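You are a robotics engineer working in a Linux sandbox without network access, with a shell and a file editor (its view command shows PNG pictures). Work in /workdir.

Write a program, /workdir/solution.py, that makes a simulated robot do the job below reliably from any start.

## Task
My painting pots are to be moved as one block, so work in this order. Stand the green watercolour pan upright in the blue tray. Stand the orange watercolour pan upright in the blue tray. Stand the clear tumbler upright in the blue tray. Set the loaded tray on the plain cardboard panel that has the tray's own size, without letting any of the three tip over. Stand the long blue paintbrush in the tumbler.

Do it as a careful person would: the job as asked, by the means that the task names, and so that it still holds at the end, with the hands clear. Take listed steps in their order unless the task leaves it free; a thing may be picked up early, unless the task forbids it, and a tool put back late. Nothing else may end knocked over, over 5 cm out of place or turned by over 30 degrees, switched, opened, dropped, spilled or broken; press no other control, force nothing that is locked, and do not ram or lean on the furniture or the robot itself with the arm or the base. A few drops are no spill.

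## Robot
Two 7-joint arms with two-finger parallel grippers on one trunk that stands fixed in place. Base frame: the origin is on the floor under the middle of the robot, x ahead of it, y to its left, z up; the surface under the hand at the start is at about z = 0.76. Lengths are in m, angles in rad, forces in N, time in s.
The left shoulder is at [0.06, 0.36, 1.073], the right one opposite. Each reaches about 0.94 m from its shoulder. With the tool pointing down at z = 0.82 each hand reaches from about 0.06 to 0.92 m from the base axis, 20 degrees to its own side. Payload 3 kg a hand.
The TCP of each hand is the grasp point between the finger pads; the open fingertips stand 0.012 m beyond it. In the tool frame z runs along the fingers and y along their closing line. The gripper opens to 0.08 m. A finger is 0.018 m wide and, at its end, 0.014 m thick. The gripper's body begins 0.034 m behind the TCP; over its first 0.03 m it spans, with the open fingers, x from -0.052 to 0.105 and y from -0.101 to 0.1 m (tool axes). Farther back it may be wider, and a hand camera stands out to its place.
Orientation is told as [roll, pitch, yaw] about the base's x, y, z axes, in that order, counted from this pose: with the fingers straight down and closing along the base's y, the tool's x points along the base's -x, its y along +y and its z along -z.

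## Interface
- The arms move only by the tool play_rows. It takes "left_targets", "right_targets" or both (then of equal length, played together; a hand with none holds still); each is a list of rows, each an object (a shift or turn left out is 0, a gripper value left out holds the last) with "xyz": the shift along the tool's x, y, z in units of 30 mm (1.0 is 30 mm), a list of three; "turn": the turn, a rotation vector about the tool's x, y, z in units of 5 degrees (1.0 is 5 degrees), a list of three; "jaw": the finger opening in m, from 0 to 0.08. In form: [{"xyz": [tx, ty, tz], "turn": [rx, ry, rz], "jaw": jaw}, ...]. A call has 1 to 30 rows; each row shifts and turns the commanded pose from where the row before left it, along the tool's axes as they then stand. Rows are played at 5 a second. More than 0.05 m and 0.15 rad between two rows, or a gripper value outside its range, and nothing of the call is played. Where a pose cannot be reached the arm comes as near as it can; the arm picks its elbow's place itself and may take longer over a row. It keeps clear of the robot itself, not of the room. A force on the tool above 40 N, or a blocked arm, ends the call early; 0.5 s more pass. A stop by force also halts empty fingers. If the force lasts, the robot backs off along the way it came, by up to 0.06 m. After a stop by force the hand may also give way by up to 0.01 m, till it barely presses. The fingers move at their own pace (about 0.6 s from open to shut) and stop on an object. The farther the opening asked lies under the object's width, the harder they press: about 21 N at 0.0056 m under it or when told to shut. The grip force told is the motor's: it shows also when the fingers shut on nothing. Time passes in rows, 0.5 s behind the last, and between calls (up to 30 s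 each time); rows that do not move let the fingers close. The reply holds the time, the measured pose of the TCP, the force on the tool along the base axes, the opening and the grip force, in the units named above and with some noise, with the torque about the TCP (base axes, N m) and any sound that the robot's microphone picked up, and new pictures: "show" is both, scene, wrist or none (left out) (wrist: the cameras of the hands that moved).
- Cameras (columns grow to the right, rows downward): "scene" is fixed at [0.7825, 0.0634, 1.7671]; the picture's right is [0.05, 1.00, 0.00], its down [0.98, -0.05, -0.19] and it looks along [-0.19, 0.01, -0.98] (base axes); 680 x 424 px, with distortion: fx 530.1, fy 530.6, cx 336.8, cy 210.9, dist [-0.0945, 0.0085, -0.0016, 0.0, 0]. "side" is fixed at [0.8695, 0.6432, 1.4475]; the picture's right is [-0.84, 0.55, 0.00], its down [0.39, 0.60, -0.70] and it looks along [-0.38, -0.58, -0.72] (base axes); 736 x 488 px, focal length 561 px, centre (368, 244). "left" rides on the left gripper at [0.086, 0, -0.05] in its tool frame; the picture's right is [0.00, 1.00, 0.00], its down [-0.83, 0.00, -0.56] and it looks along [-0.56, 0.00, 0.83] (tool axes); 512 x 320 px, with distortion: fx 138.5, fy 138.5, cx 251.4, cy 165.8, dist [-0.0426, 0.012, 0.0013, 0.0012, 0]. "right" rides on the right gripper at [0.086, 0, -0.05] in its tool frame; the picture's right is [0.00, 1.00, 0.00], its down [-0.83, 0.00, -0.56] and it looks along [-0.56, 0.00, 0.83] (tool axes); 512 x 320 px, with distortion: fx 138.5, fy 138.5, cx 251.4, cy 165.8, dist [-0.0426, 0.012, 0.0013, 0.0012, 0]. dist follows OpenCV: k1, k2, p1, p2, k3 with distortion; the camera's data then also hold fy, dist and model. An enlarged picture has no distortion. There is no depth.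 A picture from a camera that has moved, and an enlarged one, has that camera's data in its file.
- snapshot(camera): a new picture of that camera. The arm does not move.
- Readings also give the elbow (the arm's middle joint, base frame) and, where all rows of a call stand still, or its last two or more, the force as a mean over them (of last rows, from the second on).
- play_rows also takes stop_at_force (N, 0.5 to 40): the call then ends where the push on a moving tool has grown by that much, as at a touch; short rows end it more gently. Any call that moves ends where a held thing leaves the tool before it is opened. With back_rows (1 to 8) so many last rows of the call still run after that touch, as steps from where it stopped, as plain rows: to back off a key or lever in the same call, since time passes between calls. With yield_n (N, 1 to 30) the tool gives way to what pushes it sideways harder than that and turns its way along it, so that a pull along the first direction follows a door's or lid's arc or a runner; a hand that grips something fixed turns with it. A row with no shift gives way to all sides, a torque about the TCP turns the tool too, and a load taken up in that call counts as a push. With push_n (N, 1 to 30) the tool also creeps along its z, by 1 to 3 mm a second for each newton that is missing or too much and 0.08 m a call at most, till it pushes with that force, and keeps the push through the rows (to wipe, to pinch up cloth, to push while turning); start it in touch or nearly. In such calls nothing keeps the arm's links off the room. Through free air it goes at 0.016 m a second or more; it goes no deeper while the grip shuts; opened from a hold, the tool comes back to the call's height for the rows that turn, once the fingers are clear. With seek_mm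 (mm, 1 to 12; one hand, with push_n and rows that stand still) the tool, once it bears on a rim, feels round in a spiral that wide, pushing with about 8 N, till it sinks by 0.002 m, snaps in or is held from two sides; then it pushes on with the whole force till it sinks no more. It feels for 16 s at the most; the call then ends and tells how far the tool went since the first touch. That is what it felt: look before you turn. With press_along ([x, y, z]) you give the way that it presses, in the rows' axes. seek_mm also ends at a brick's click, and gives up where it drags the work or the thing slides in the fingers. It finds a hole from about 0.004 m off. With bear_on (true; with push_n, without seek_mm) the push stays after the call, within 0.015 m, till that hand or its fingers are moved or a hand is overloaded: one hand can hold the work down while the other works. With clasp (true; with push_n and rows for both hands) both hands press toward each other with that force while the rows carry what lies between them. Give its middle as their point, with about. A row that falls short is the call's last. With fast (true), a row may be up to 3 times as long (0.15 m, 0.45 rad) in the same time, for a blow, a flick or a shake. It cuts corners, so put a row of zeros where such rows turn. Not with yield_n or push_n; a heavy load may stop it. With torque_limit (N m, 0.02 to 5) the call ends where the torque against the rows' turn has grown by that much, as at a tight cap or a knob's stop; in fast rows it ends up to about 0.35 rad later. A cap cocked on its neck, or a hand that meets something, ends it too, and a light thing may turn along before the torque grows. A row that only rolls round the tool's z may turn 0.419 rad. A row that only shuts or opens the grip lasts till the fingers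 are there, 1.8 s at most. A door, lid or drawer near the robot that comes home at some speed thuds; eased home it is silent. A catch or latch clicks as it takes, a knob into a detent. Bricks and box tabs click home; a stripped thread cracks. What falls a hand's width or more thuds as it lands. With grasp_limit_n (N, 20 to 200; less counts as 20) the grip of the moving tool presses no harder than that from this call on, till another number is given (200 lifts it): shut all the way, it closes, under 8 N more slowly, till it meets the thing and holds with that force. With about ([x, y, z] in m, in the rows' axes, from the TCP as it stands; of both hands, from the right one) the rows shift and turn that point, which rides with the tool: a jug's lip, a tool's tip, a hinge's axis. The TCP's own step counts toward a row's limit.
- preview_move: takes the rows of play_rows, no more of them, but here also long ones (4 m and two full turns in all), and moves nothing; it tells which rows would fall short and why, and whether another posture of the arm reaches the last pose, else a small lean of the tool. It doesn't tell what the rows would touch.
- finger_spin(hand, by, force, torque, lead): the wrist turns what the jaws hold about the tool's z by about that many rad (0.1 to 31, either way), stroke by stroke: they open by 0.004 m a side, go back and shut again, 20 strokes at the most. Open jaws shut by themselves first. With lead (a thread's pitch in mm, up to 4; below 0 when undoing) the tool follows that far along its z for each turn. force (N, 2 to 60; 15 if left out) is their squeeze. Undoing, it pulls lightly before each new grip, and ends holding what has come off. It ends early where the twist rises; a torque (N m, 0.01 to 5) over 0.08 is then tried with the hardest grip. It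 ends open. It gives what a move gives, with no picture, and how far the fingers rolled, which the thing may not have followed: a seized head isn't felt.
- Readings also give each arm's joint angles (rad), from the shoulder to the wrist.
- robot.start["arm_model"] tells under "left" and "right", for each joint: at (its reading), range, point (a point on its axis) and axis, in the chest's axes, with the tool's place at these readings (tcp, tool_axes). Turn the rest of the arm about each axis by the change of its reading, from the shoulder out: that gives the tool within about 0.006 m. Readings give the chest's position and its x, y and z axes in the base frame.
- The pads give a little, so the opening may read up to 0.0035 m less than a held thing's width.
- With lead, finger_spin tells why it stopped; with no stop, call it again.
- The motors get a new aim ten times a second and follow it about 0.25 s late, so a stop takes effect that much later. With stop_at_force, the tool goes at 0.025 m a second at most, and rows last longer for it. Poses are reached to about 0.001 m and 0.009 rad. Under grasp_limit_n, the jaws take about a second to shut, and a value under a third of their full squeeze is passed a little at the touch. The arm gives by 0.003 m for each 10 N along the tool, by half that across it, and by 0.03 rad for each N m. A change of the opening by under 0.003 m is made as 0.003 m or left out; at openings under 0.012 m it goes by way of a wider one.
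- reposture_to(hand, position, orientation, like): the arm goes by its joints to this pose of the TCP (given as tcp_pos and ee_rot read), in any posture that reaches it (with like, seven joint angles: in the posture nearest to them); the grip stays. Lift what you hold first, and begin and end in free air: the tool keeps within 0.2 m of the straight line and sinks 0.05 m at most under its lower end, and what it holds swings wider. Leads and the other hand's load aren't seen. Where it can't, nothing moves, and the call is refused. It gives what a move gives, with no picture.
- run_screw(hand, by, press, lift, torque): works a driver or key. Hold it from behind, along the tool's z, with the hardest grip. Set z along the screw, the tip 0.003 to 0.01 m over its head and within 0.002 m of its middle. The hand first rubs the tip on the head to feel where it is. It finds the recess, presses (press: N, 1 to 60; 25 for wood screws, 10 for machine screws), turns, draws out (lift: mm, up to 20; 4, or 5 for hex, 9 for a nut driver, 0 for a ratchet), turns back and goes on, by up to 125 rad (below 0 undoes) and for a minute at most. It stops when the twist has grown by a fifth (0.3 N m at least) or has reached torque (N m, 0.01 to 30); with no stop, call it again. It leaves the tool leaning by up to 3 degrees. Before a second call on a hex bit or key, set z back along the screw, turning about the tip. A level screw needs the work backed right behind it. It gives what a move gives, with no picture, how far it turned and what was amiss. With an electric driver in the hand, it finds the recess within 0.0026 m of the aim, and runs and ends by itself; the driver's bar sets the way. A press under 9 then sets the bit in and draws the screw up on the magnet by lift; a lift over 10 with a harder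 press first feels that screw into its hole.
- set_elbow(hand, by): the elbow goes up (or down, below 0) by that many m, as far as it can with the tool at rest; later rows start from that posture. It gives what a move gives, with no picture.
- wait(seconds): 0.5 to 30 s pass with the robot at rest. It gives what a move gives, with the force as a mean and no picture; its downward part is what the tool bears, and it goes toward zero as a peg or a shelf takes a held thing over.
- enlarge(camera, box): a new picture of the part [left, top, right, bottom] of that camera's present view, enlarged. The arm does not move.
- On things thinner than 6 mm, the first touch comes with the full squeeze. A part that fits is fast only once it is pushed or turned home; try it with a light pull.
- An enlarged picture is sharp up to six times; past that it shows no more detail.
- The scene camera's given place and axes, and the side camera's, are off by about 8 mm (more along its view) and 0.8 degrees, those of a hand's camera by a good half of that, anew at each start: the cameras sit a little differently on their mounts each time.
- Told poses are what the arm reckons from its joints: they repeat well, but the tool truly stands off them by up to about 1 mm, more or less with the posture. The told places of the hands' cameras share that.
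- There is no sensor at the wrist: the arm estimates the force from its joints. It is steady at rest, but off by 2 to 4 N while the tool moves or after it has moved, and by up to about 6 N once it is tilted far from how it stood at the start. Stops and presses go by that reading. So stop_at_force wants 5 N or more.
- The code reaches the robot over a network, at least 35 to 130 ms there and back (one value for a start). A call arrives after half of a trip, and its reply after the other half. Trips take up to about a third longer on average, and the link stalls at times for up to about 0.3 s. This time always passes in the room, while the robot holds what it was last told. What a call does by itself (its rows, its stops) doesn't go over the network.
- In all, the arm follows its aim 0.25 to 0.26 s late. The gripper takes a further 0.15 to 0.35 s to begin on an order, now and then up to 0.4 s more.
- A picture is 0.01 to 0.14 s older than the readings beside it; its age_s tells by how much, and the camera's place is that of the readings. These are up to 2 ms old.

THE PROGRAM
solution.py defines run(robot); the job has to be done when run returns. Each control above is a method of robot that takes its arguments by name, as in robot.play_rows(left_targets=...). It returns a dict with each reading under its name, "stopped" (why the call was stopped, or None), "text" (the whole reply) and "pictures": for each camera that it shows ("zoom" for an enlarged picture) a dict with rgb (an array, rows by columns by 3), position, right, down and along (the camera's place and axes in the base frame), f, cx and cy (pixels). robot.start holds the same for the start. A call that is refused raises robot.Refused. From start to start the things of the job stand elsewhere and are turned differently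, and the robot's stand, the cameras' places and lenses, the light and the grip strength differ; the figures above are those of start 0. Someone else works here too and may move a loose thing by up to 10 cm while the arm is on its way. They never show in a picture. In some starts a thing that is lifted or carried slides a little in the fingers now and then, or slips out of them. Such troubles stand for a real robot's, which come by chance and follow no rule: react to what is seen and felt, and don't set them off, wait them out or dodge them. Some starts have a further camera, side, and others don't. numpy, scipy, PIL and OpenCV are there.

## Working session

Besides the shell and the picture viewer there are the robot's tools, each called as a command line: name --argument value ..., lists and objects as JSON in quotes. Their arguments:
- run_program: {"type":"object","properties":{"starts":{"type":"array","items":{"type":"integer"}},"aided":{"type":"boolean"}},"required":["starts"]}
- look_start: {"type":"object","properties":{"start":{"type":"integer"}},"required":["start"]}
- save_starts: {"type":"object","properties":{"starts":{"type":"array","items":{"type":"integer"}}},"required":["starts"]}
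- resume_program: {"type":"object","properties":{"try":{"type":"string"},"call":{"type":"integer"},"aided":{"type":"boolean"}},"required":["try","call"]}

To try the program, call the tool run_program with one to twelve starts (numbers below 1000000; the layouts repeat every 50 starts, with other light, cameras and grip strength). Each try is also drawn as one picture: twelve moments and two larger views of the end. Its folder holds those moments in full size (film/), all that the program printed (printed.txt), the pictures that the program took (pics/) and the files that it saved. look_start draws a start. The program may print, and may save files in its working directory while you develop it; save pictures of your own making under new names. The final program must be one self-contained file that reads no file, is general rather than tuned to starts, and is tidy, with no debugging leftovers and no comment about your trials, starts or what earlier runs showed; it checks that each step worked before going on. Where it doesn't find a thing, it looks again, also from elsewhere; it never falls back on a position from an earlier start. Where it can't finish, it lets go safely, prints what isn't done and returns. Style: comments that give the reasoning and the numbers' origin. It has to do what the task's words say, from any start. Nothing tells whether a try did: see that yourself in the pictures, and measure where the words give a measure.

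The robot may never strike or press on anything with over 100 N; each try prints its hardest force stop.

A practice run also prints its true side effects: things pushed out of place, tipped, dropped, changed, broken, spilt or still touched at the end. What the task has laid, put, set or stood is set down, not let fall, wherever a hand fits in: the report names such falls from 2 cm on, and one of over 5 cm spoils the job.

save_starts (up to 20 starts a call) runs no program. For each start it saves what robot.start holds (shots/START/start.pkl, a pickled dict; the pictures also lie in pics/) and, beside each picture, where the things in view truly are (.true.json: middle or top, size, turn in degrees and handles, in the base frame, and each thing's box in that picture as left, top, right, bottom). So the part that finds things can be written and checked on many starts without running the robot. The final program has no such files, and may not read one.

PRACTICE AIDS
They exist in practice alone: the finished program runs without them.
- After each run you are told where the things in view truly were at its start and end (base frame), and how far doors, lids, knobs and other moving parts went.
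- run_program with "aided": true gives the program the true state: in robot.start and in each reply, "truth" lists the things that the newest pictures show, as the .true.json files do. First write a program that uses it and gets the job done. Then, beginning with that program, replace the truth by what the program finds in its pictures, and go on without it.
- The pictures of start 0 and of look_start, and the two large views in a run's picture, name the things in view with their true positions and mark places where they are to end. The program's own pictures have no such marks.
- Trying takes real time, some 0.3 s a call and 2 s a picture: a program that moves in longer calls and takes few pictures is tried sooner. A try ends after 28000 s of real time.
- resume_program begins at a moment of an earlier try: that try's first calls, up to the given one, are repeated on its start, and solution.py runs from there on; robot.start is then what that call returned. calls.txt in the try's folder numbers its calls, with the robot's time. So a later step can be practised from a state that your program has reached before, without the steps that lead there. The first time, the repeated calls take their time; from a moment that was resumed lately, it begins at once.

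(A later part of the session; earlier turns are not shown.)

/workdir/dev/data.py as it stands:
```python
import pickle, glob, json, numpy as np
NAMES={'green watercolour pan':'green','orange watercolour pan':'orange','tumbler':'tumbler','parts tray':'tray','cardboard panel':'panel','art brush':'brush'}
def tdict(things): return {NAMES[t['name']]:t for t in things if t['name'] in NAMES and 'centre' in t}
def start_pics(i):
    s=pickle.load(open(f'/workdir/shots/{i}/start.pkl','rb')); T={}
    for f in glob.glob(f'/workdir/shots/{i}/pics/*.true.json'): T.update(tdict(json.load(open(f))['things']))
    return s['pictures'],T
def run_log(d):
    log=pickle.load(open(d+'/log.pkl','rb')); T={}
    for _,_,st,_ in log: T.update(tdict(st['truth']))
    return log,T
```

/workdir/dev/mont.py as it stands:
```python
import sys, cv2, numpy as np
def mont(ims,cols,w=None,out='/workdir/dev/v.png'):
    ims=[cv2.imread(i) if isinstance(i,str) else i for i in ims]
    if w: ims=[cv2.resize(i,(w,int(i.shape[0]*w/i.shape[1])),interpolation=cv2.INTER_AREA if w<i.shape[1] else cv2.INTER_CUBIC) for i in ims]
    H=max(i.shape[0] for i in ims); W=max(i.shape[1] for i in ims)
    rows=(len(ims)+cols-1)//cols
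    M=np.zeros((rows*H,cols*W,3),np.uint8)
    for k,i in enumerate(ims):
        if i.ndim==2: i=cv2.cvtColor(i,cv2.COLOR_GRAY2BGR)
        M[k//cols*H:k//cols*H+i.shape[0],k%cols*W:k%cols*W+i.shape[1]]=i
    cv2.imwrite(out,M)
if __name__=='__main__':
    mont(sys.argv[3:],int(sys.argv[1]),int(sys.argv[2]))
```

```bash
cd /workdir && ls runs/005_start22 runs/005_start22/film runs/005_start22/pics && cat runs/005_start22/printed.txt | head -70; python3 - <<'E'
import pickle
s=pickle.load(open('shots/0/start.pkl','rb'))
for k,v in s.items():
    if k in('pictures',): print(k,{c:list(p.keys()) for c,p in v.items()})
    else: print(k,str(v)[:1500])
E
```

```text
runs/005_start22:
calls.txt
film
film.png
log.pkl
pics
printed.txt
solution.py

runs/005_start22/film:
00_0s.png
01_7s.png
02_12s.png
03_24s.png
04_30s.png
05_35s.png
06_41s.png
07_48s.png
08_54s.png
09_64s.png
10_69s.png
11_69s.png

runs/005_start22/pics:
000_left.json
000_left.png
000_right.json
000_right.png
000_scene.json
000_scene.png
000_side.json
000_side.png
008_left.json
008_left.png
013_side.json
013_side.png
021_left.json
021_left.png
025_side.json
025_side.png
029_right.json
029_right.png
035_right.json
035_right.png
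040_side.json
040_side.png
044_right.json
044_right.png
046_right.json
046_right.png
047_side.json
047_side.png
049_side.json
049_side.png
052_side.json
052_side.png
053_zoom.json
053_zoom.png
056_side.json
056_side.png
059_side.json
059_side.png
060_right.json
060_right.png
065_side.json
065_side.png
right err [0.6 0.2 1. ] rot [ 0.004 -0.002  0.   ] F [0.5, 0.4, -1.7] M [-0.16, 0.21, 0.03] gap 0.08 0.1 t 1.4
left err [-0.3 -0.1  1.1] rot [ 0.004 -0.     0.003] F [0.1, -0.7, 0.0] M [0.17, 0.06, -0.02] gap 0.0699 0.0 t 3.6
left err [ 0.2  0.1 -0.4] rot [-0.006  0.004 -0.001] F [-0.4, -0.5, -0.1] M [0.02, -0.23, -0.03] gap 0.0699 0.1 t 4.9
left jaw 0.0 0.0423 40.6 t 6.8
left err [0.  0.1 0.1] rot [-0.    -0.005  0.003] F [0.4, 0.9, -0.3] M [0.03, -0.07, -0.11] gap 0.0423 40.7 t 8.0
left err [-0.7 -1.1 -0.8] rot [-0.002  0.001 -0.004] F [1.1, 0.1, -0.7] M [0.11, 0.01, -0.14] gap 0.0423 41.2 t 10.0
left err [0.1 1.3 0.7] rot [-0.002  0.001  0.003] F [0.6, 0.1, -1.6] M [0.2, -0.1, -0.11] gap 0.0423 41.0 t 11.8
left jaw 0.049 0.0493 0.1 t 13.0
left err [-0.1 -0.2 -0.1] rot [ 0.007 -0.001 -0.004] F [1.3, 0.2, -1.0] M [0.02, 0.15, -0.14] gap 0.0493 0.1 t 14.3
    green watercolour pan [0.601, 0.029, 0.773] -90.0 0 [0.764, 0.782]
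    parts tray [0.603, 0.004, 0.775] -7.0 0 [0.76, 0.79]
[0.5992679  0.02611971]
left err [ 0.1 -0.1 -0.6] rot [-0.005  0.003 -0.003] F [1.4, -0.4, -1.3] M [0.01, 0.07, -0.1] gap 0.0705 0.0 t 16.8
left err [ 0.  -0.3  0.3] rot [ 0.003 -0.     0.001] F [0.9, -0.3, 0.0] M [0.08, -0.01, -0.08] gap 0.0705 0.0 t 18.1
left jaw 0.0 0.0423 41.0 t 20.0
left err [ 0.3  0.1 -0.5] rot [0.004 0.002 0.003] F [1.1, -0.7, -2.7] M [0.1, -0.01, -0.17] gap 0.0423 41.2 t 21.2
left err [-0.7  0.3  2.8] rot [-0.009 -0.002 -0.002] F [0.6, 0.7, -0.2] M [0.06, -0.07, -0.1] gap 0.042 41.0 t 23.6
left err [ 3.1 -4.2 18.2] rot [-0.102 -0.036 -0.025] F [-6.7, 2.0, 32.6] M [-3.01, -0.3, -0.57] gap 0.0423 41.0 t 25.4
left jaw 0.049 0.0493 0.0 t 26.5
left err [ -1.2  -0.5 -18.6] rot [0.096 0.028 0.019] F [1.2, -0.6, -1.8] M [0.05, -0.13, -0.15] gap 0.0493 0.0 t 27.7
    orange watercolour pan [0.557, 0.003, 0.773] 174.0 0 [0.764, 0.782]
    parts tray [0.603, 0.004, 0.775] -7.0 0 [0.76, 0.79]
[0.55635913 0.00569674]
left err [-0.8 -1.4  2.3] rot [0.002 0.    0.004] F [1.4, -0.6, -0.5] M [0.16, -0.02, -0.12] gap 0.0493 0.0 t 30.3
right err [0.  0.1 0.4] rot [0.004 0.001 0.   ] F [-0.3, -0.5, -2.2] M [-0.04, 0.04, -0.04] gap 0.08 0.1 t 32.3
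right err [ 0.3 -0.6  0. ] rot [-0.002 -0.001 -0.   ] F [-0.9, 0.2, -1.5] M [-0.1, -0.05, 0.08] gap 0.08 0.1 t 33.7
right jaw 0.0 0.0632 40.7 t 35.4
right err [ 0.  -0.2  0.1] rot [-0.002 -0.001 -0.   ] F [-0.5, -0.5, -5.3] M [0.03, 0.11, 0.0] gap 0.0632 40.8 t 36.5
right err [-0.5  1.   0.6] rot [-0.001 -0.003 -0.   ] F [1.1, 0.1, -5.3] M [-0.11, 0.27, -0.05] gap 0.0632 41.0 t 38.1
right err [ 0.1  0.1 -0.2] rot [-0.001 -0.003 -0.   ] F [-0.9, 0.6, -3.3] M [-0.04, 0.08, 0.05] gap 0.0632 41.1 t 39.9
right jaw 0.08 0.08 0.0 t 41.1
right err [ 0.7 -0.7 -0.8] rot [-0.005  0.008  0.   ] F [0.4, 1.3, -1.0] M [-0.15, 0.17, -0.03] gap 0.08 0.0 t 42.7
    green watercolour pan [0.601, 0.029, 0.773] -90.0 0 [0.764, 0.782]
    orange watercolour pan [0.557, 0.003, 0.773] 174.0 0 [0.764, 0.782]
    tumbler [0.639, -0.013, 0.806] 24.0 0 [0.764, 0.849]
    parts tray [0.603, 0.004, 0.775] -7.0 0 [0.76, 0.79]
    art brush [0.466, 0.153, 0.765] -88.0 0 [0.76, 0.77]
[ 0.63869711 -0.01297693]
[[ 0.90673603 -0.12186934  0.40370489]
 [-0.11133319 -0.99254615 -0.04956873]
 [ 0.40673664  0.         -0.91354546]]
right err [-0.1  0.5  0.2] rot [ 0.003 -0.004 -0.   ] F [-0.1, -0.7, -2.4] M [0.15, 0.01, -0.01] gap 0.08 0.1 t 45.5
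right err [-0.6  0.1  0.4] rot [ 0.002 -0.002  0.002] F [2.8, 0.7, -4.4] M [-0.03, 0.13, -0.06] gap 0.0145 0.1 t 48.1
right err [-0.  -0.6 -0.5] rot [ 0.002  0.002 -0.001] F [1.1, -1.2, -3.3] M [0.07, -0.04, -0.06] gap 0.0145 0.1 t 50.5
    green watercolour pan [0.601, 0.029, 0.773] -90.0 0 [0.764, 0.782]
    orange watercolour pan [0.557, 0.003, 0.773] 174.0 0 [0.764, 0.782]
    tumbler [0.639, -0.013, 0.806] 24.0 0 [0.764, 0.849]
    parts tray [0.603, 0.004, 0.775] -7.0 0 [0.76, 0.79]
    art brush [0.466, 0.153, 0.765] -88.0 0 [0.76, 0.77]
right jaw 0.0 0.0026 40.9 t 51.8
    green watercolour pan [0.6, 0.027, 0.773] -89.0 0 [0.764, 0.782]
    orange watercolour pan [0.557, 0.003, 0.773] 174.0 0 [0.764, 0.782]
    tumbler [0.639, -0.013, 0.806] 24.0 0 [0.764, 0.849]
    parts tray [0.603, 0.003, 0.775] -7.0 0 [0.76, 0.79]
    art brush [0.466, 0.153, 0.765] -88.0 0 [0.76, 0.77]
right err [-0.1 -0.  -0.2] rot [-0.003  0.005 -0.   ] F [0.8, 1.2, -9.7] M [-0.28, -0.03, -0.26] gap 0.0026 41.1 t 53.6
    green watercolour pan [0.601, 0.027, 0.8] -90.0 1 [0.79, 0.809]
    orange watercolour pan [0.558, 0.004, 0.8] 174.0 1 [0.791, 0.81]
    tumbler [0.64, -0.013, 0.834] 23.0 1 [0.79, 0.877]
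    parts tray [0.603, 0.004, 0.802] -7.0 1 [0.786, 0.818]
    art brush [0.466, 0.153, 0.765] -88.0 0 [0.76, 0.77]
    green watercolour pan [0.601, 0.027, 0.8] -90.0 1 [0.79, 0.809]
    orange watercolour pan [0.558, 0.004, 0.8] 174.0 1 [0.791, 0.81]
    tumbler [0.64, -0.013, 0.833] 23.0 1 [0.79, 0.877]
    parts tray [0.603, 0.004, 0.802] -7.0 1 [0.786, 0.818]
    art brush [0.466, 0.153, 0.765] -88.0 0 [0.76, 0.77]
right err [-1.4  1.2 -0.7] rot [-0.002 -0.004 -0.006] F [1.8, -0.5, -6.0] M [-0.06, 0.06, 0.02] gap 0.0026 40.3 t 64.4
    green watercolour pan [0.5, -0.306, 0.799] -49.0 1 [0.79, 0.809]
    orange watercolour pan [0.483, -0.352, 0.8] -146.0 1 [0.79, 0.809]
    tumbler [0.556, -0.312, 0.834] 64.0 1 [0.79, 0.877]
stopped None
text clock: 0.0
left_tcp_pos: [0.4903, 0.2521, 1.0411]
left_ee_rot: [0.0, 0.002, 0.0]
left_wrist_force: [0.0, 0.0, 0.0]
left_moment: [0.0, 0.0, 0.0]
left_finger_gap: 0.0799
left_grip_force: 0.1
left_joint angles: [0.113, -0.278, 0.127, 2.454, 0.044, 0.967, 0.211]
left_elbow: [0.0508, 0.351, 1.3991]
right_tcp_pos: [0.5819, -0.1408, 1.0417]
right_ee_rot: [0.0, -0.002, 0.002]
right_wrist_force: [0.0, 0.0, 0.0]
right_moment: [0.0, 0.0, 0.0]
right_finger_gap: 0.0799
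right_grip_force: 0.0
right_joint angles: [0.311, 0.082, 0.089, 2.046, -0.009, 1.014, 0.401]
right_elbow: [0.1599, -0.3199, 1.3809]
chest position: [-0.0, -0.0001, 1.073]
chest axes: [[1.0, 0.0, 0.0], [0.0, 1.0, 0.0], [0.0, 0.0, 1.0]]
clock 0.0
left_tcp_pos [0.4903, 0.2521, 1.0411]
left_ee_rot [0.0, 0.002, 0.0]
left_wrist_force [0.0, 0.0, 0.0]
left_moment [0.0, 0.0, 0.0]
left_finger_gap 0.0799
left_grip_force 0.1
left_joint angles [0.113, -0.278, 0.127, 2.454, 0.044, 0.967, 0.211]
left_elbow [0.0508, 0.351, 1.3991]
right_tcp_pos [0.5819, -0.1408, 1.0417]
right_ee_rot [0.0, -0.002, 0.002]
right_wrist_force [0.0, 0.0, 0.0]
right_moment [0.0, 0.0, 0.0]
right_finger_gap 0.0799
right_grip_force 0.0
right_joint angles [0.311, 0.082, 0.089, 2.046, -0.009, 1.014, 0.401]
right_elbow [0.1599, -0.3199, 1.3809]
chest position [-0.0, -0.0001, 1.073]
chest axes [[1.0, 0.0, 0.0], [0.0, 1.0, 0.0], [0.0, 0.0, 1.0]]
pictures {'scene': ['position', 'right', 'down', 'along', 'f', 'cx', 'cy', 'fy', 'dist', 'model', 'age_s', 'rgb'], 'right': ['position', 'right', 'down', 'along', 'f', 'cx', 'cy', 'fy', 'dist', 'model', 'age_s', 'rgb'], 'left': ['position', 'right', 'down', 'along', 'f', 'cx', 'cy', 'fy', 'dist', 'model', 'age_s', 'rgb'], 'side': ['position', 'right', 'down', 'along', 'f', 'cx', 'cy', 'age_s', 'rgb']}
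arm_model {'left': {'at': [0.11397, -0.27786, 0.12723, 2.45323, 0.04328, 0.96621, 0.21153], 'range': [[-2.86234, 2.86234], [-1.72788, 1.72788], [-2.86234, 2.86234], [0.10472, 3.03687], [-2.86234, 2.86234], [-0.57596, 3.12414], [-3.64774, 2.07694]], 'point': [[0.06, 0.36, 0.0], [0.06, 0.36, 0.0], [-0.0261, 0.3699, 0.3039], [0.0509, 0.3505, 0.3263], [0.4045, 0.2707, 0.1752], [0.4045, 0.2707, 0.1752], [0.4904, 0.2522, 0.0681]], 'axis': [[0.0, 0.0, -1.0], [0.1137, 0.9935, 0.0], [0.2725, -0.0312, -0.9617], [0.2341, 0.9716, 0.0348], [-0.8033, 0.1731, 0.5699], [0.2102, 0.9777, -0.0007], [0.0019, 0.0003, 1.0]], 'slides': [False, False, False, False, False, False, False], 'tcp': [0.4902, 0.2521, -0.0319], 'tool_axes': [[-1.0, 0.0003, 0.0019], [0.0003, 1.0, -0.0003], [-0.0019, -0.0003, -1.0]]}, 'right': {'at': [0.30997, 0.08186, 0.08936, 2.04518, -0.00873, 1.01334, 0.40212], 'range': [[-2.86234, 2.86234], [-1.72788, 1.72788], [-2.86234, 2.86234], [0.10472, 3.03687], [-2.86234, 2.86234], [-0.57596, 3.12414], [-3.64774, 2.07694]], 'point': [[0.06, -0.36, 0.0], [0.06, -0.36, 0.0], [0.0846, -0.3521, 0.3149], [0.1604, -0.3201, 0.3082], [0.5007, -0.1756, 0.1756], [0.5007, -0.1756, 0.1756], [0.5817, -0.141, 0.0688]], 'axis': [[0.0, 0.0, 1.0], [-0.3051, 0.9523, 0.0], [0.0779, 0.0249, 0.9967], [-0.3885, 0.9214, 0.0073], [0.7812, 0.3335, -0.5277], [-0.3927, 0.9197, -0.0001], [0.0015, 0.0005, -1.0]], 'slides': [False, False, False, False, False, False, False], 'tcp': [0.5819, -0.1409, -0.0312], 'tool_axes'
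```

View /workdir/start0/pics/000_side.png

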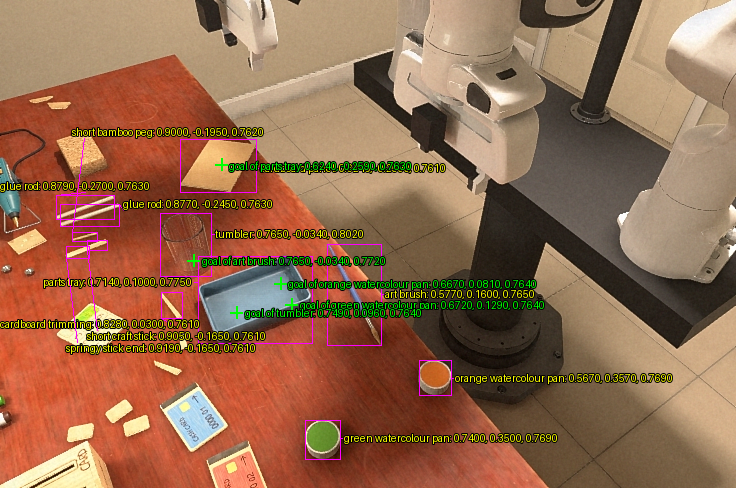

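```bash
cd /workdir && python3 - <<'E'
import sys; sys.path.insert(0,'dev')
from data import *
import collections
rows=collections.defaultdict(list)
for i in range(30):
    A={}
    for f in glob.glob(f'shots/{i}/pics/*.true.json'):
        for t in json.load(open(f))['things']:
            if 'centre' in t: A[(t['name'],tuple(t['centre']))]=t
    T=tdict(A.values())
    for t in A.values():
        if t['name'] in NAMES: continue
        h=t['foot_top_z'][1]-0.76
        if h<0.008: continue
        a=np.radians(t['yaw']); R=np.array([[np.cos(a),np.sin(a)],[-np.sin(a),np.cos(a)]])
        for n,u in T.items():
            d=np.abs(R@(np.array(u['centre'][:2])-t['centre'][:2]))-np.array(t['size'][:2])/2
            rows[(t['name'],n)].append((round(float(np.linalg.norm(np.maximum(d,0))),3),i,round(h,3),t['size']))
for k,v in sorted(rows.items()):
    v.sort()
    if v[0][0]<0.2: print(k,v[0],[x[0] for x in v[1:4]],len(v))
E
python3 dev/mont.py 3 512 runs/005_start22/pics/{008_left,029_right,035_right,044_right,046_right,060_right}.png
```

```text
Traceback (most recent call last):
  File "<stdin>", line 13, in <module>
KeyError: 'foot_top_z'
```

View /workdir/dev/v.png

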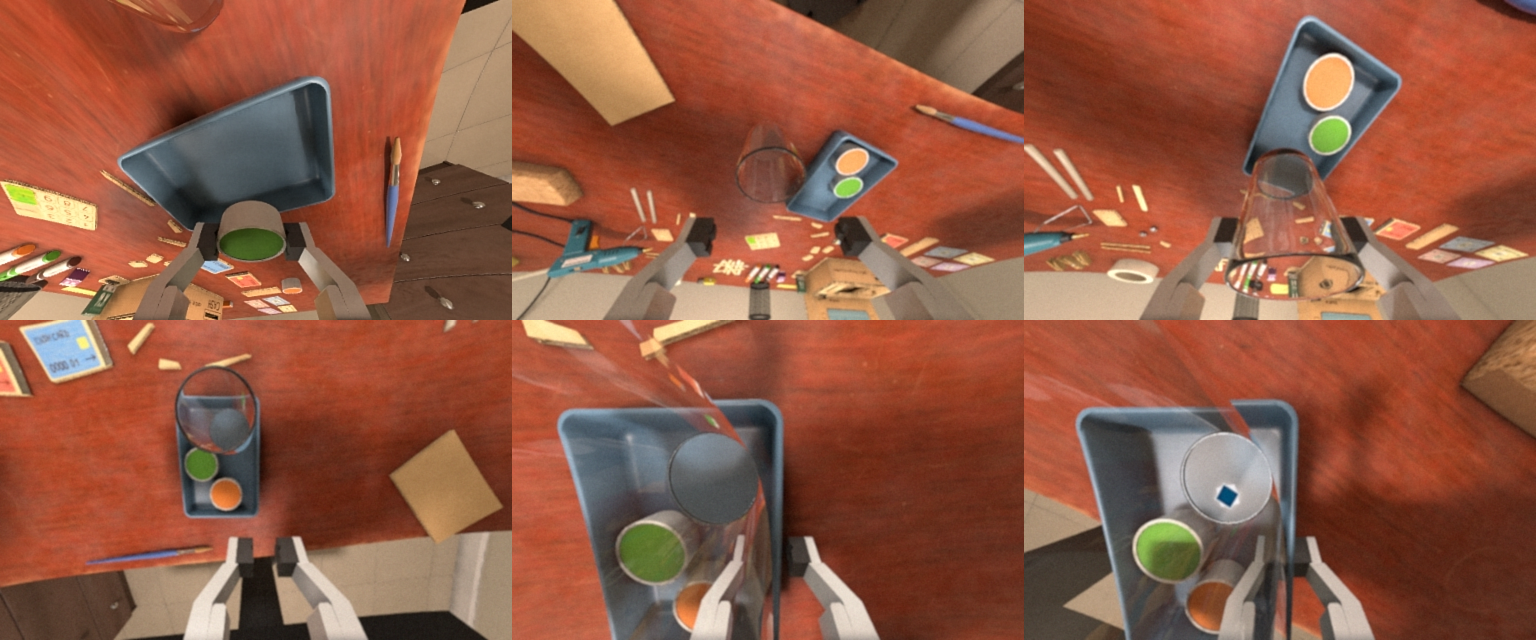

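```bash
cd /workdir && python3 - <<'E'
import sys; sys.path.insert(0,'dev')
from data import *
import collections
rows=collections.defaultdict(list); other=set()
for i in range(30):
    A={}
    for f in glob.glob(f'shots/{i}/pics/*.true.json'):
        for t in json.load(open(f))['things']:
            if 'centre' in t: A[(t['name'],tuple(t['centre']))]=t
            else: other.add(t['name'])
    T=tdict(A.values())
    for t in A.values():
        if t['name'] in NAMES: continue
        if 'size' not in t: other.add(t['name']); continue
        h=t['centre'][2]+t['size'][2]/2-0.76
        if h<0.008: continue
        a=np.radians(t.get('yaw',0)); R=np.array([[np.cos(a),np.sin(a)],[-np.sin(a),np.cos(a)]])
        for n,u in T.items():
            d=np.abs(R@(np.array(u['centre'][:2])-t['centre'][:2]))-np.array(t['size'][:2])/2
            rows[(t['name'],n)].append((round(float(np.linalg.norm(np.maximum(d,0))),3),i,round(h,3),t['size']))
for k,v in sorted(rows.items()):
    v.sort()
    if v[0][0]<0.17: print(k,v[0],[x[0] for x in v[1:4]],len(v))
print(other)
log,T=run_log('runs/006_start1')
print([(t,c,p['rgb'].shape,round(p['f'])) for t,c,_,p in log])
print(log[-1][2]['truth'][0])
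E
```

```text
('glue rod', 'tumbler') (0.124, 23, 0.053, [0.007, 0.007, 0.1]) [0.129, 0.149, 0.161] 29
{'cardboard panel', 'water glass', 'front note roller', 'springy stick end', 'parts tray'}
[('park', 'scene', (424, 680, 3), 530), ('cal', 'left', (320, 512, 3), 138), ('cal', 'left', (320, 512, 3), 138), ('cal', 'left', (320, 512, 3), 138), ('green watercolour pan', 'left', (320, 512, 3), 138), ('green watercolour pan', 'left', (320, 512, 3), 461), ('orange watercolour pan', 'left', (320, 512, 3), 138), ('orange watercolour pan', 'left', (320, 512, 3), 461), ('parts tray', 'left', (320, 512, 3), 138), ('parts tray', 'left', (320, 512, 3), 304), ('cal', 'right', (320, 512, 3), 138), ('cal', 'right', (320, 512, 3), 138), ('cal', 'right', (320, 512, 3), 138), ('tumbler', 'right', (320, 512, 3), 138), ('tumbler', 'right', (320, 512, 3), 368), ('cardboard panel', 'right', (320, 512, 3), 138), ('cardboard panel', 'right', (320, 512, 3), 323), ('art brush', 'right', (320, 512, 3), 138), ('art brush', 'right', (320, 512, 3), 241), ('mid', 'scene', (423, 680, 3), 1482)]
{'name': 'green watercolour pan', 'centre': [0.568, 0.445, 0.769], 'size': [0.044, 0.044, 0.018], 'yaw': -9.0, 'tilt': 0, 'foot_top_z': [0.76, 0.778]}
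```

View /workdir/dev/m1.png

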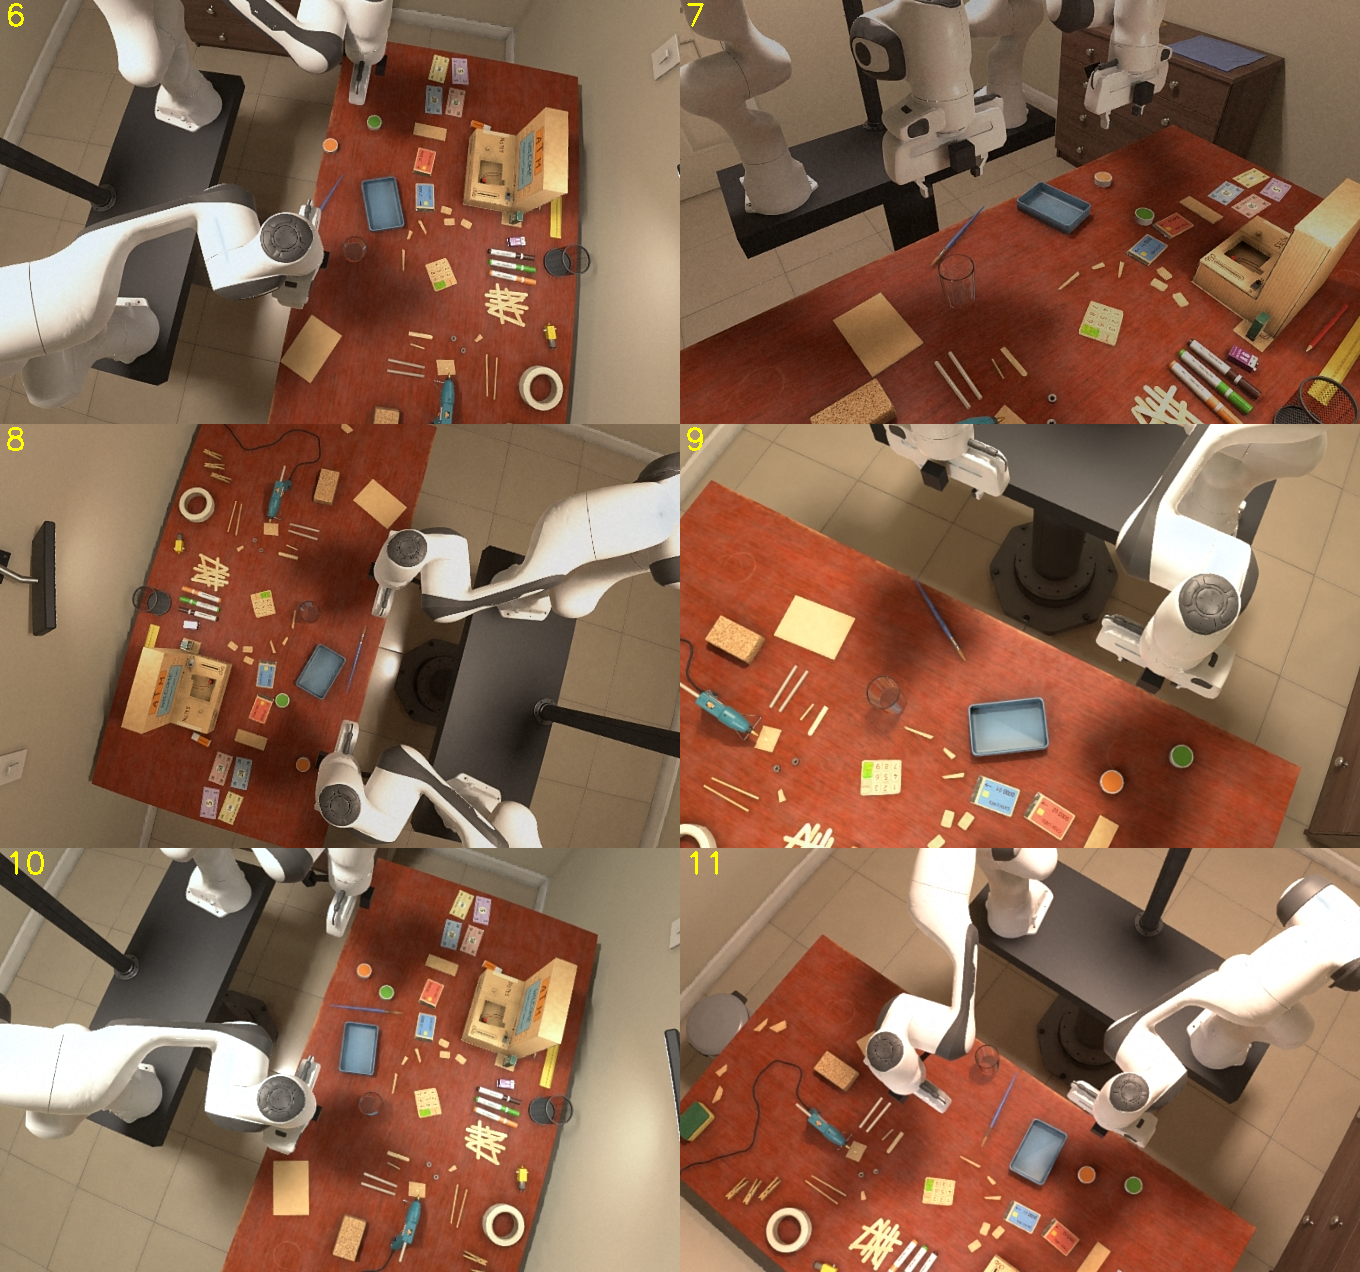

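```bash
cd /workdir && python3 - <<'E'
import sys; sys.path.insert(0,'dev')
from data import *
import collections
N=collections.defaultdict(list)
for i in range(30):
    A={}
    for f in glob.glob(f'shots/{i}/pics/*.true.json'):
        for t in json.load(open(f))['things']:
            A[t['name']]=A.get(t['name']) or t
    for n,t in A.items(): N[n].append(t)
for n,v in N.items():
    c=np.array([t['centre'] for t in v if 'centre' in t])
    print(n,len(v),v[0].get('size'),c.min(0) if len(c) else v[0],c.max(0) if len(c) else '')
E
```

```text
green watercolour pan 30 [0.044, 0.044, 0.018] [0.533 0.135 0.769] [0.761 0.517 0.769]
parts tray 30 [0.144, 0.094] {'name': 'parts tray', 'top': [0.714, 0.1, 0.764], 'size': [0.144, 0.094], 'yaw': -6.0} 
orange watercolour pan 30 [0.044, 0.044, 0.018] [0.498 0.172 0.769] [0.701 0.525 0.769]
tumbler 30 [0.065, 0.063, 0.085] [ 0.482 -0.32   0.802] [0.765 0.018 0.802]
cardboard panel 30 [0.14, 0.09] {'name': 'cardboard panel', 'top': [0.624, -0.259, 0.763], 'size': [0.14, 0.09], 'yaw': 46.0} 
art brush 30 [0.225, 0.009, 0.01] [ 0.461 -0.128  0.765] [0.628 0.188 0.765]
water glass 30 [0.039, 0.039] {'name': 'water glass', 'top': [0.765, -0.034, 0.772], 'size': [0.039, 0.039], 'yaw': -17.0} 
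cardboard trimming 28 [0.064, 0.006, 0.003] [ 0.728 -0.07   0.761] [0.835 0.105 0.761]
short craft stick 19 [0.066, 0.01, 0.002] [ 0.805 -0.265  0.761] [ 0.905 -0.165  0.761]
glue rod 18 [0.007, 0.007, 0.1] [ 0.777 -0.345  0.763] [ 0.877 -0.245  0.763]
short bamboo peg 13 [0.04, 0.004, 0.004] [ 0.8   -0.295  0.762] [ 0.9   -0.195  0.762]
springy stick end 10 None [ 0.819 -0.265  0.761] [ 0.919 -0.165  0.761]
cardboard cash card 18 [0.085, 0.054, 0.003] [0.75  0.225 0.761] [0.85  0.335 0.761]
cardboard strip 15 [0.1, 0.04, 0.003] [0.755 0.34  0.761] [0.855 0.44  0.761]
card banknote 5 [0.1, 0.052, 0.0] [0.755 0.455 0.76 ] [0.855 0.555 0.76 ]
front note roller 2 None [0.894 0.305 0.792] [0.944 0.305 0.792]
blank cardboard key 3 [0.019, 0.03, 0.003] [0.832 0.098 0.761] [0.932 0.148 0.761]
confirm key 4 [0.019, 0.031, 0.003] [ 0.84  -0.071  0.761] [ 0.89  -0.021  0.761]
steel nut 1 [0.015, 0.013, 0.006] [ 0.895 -0.208  0.763] [ 0.895 -0.208  0.763]
cardboard keypad 2 [0.079, 0.067, 0.003] [ 0.839 -0.04   0.761] [0.889 0.01  0.761]
sanding block 1 [0.11, 0.062, 0.03] [ 0.845 -0.47   0.775] [ 0.845 -0.47   0.775]
```

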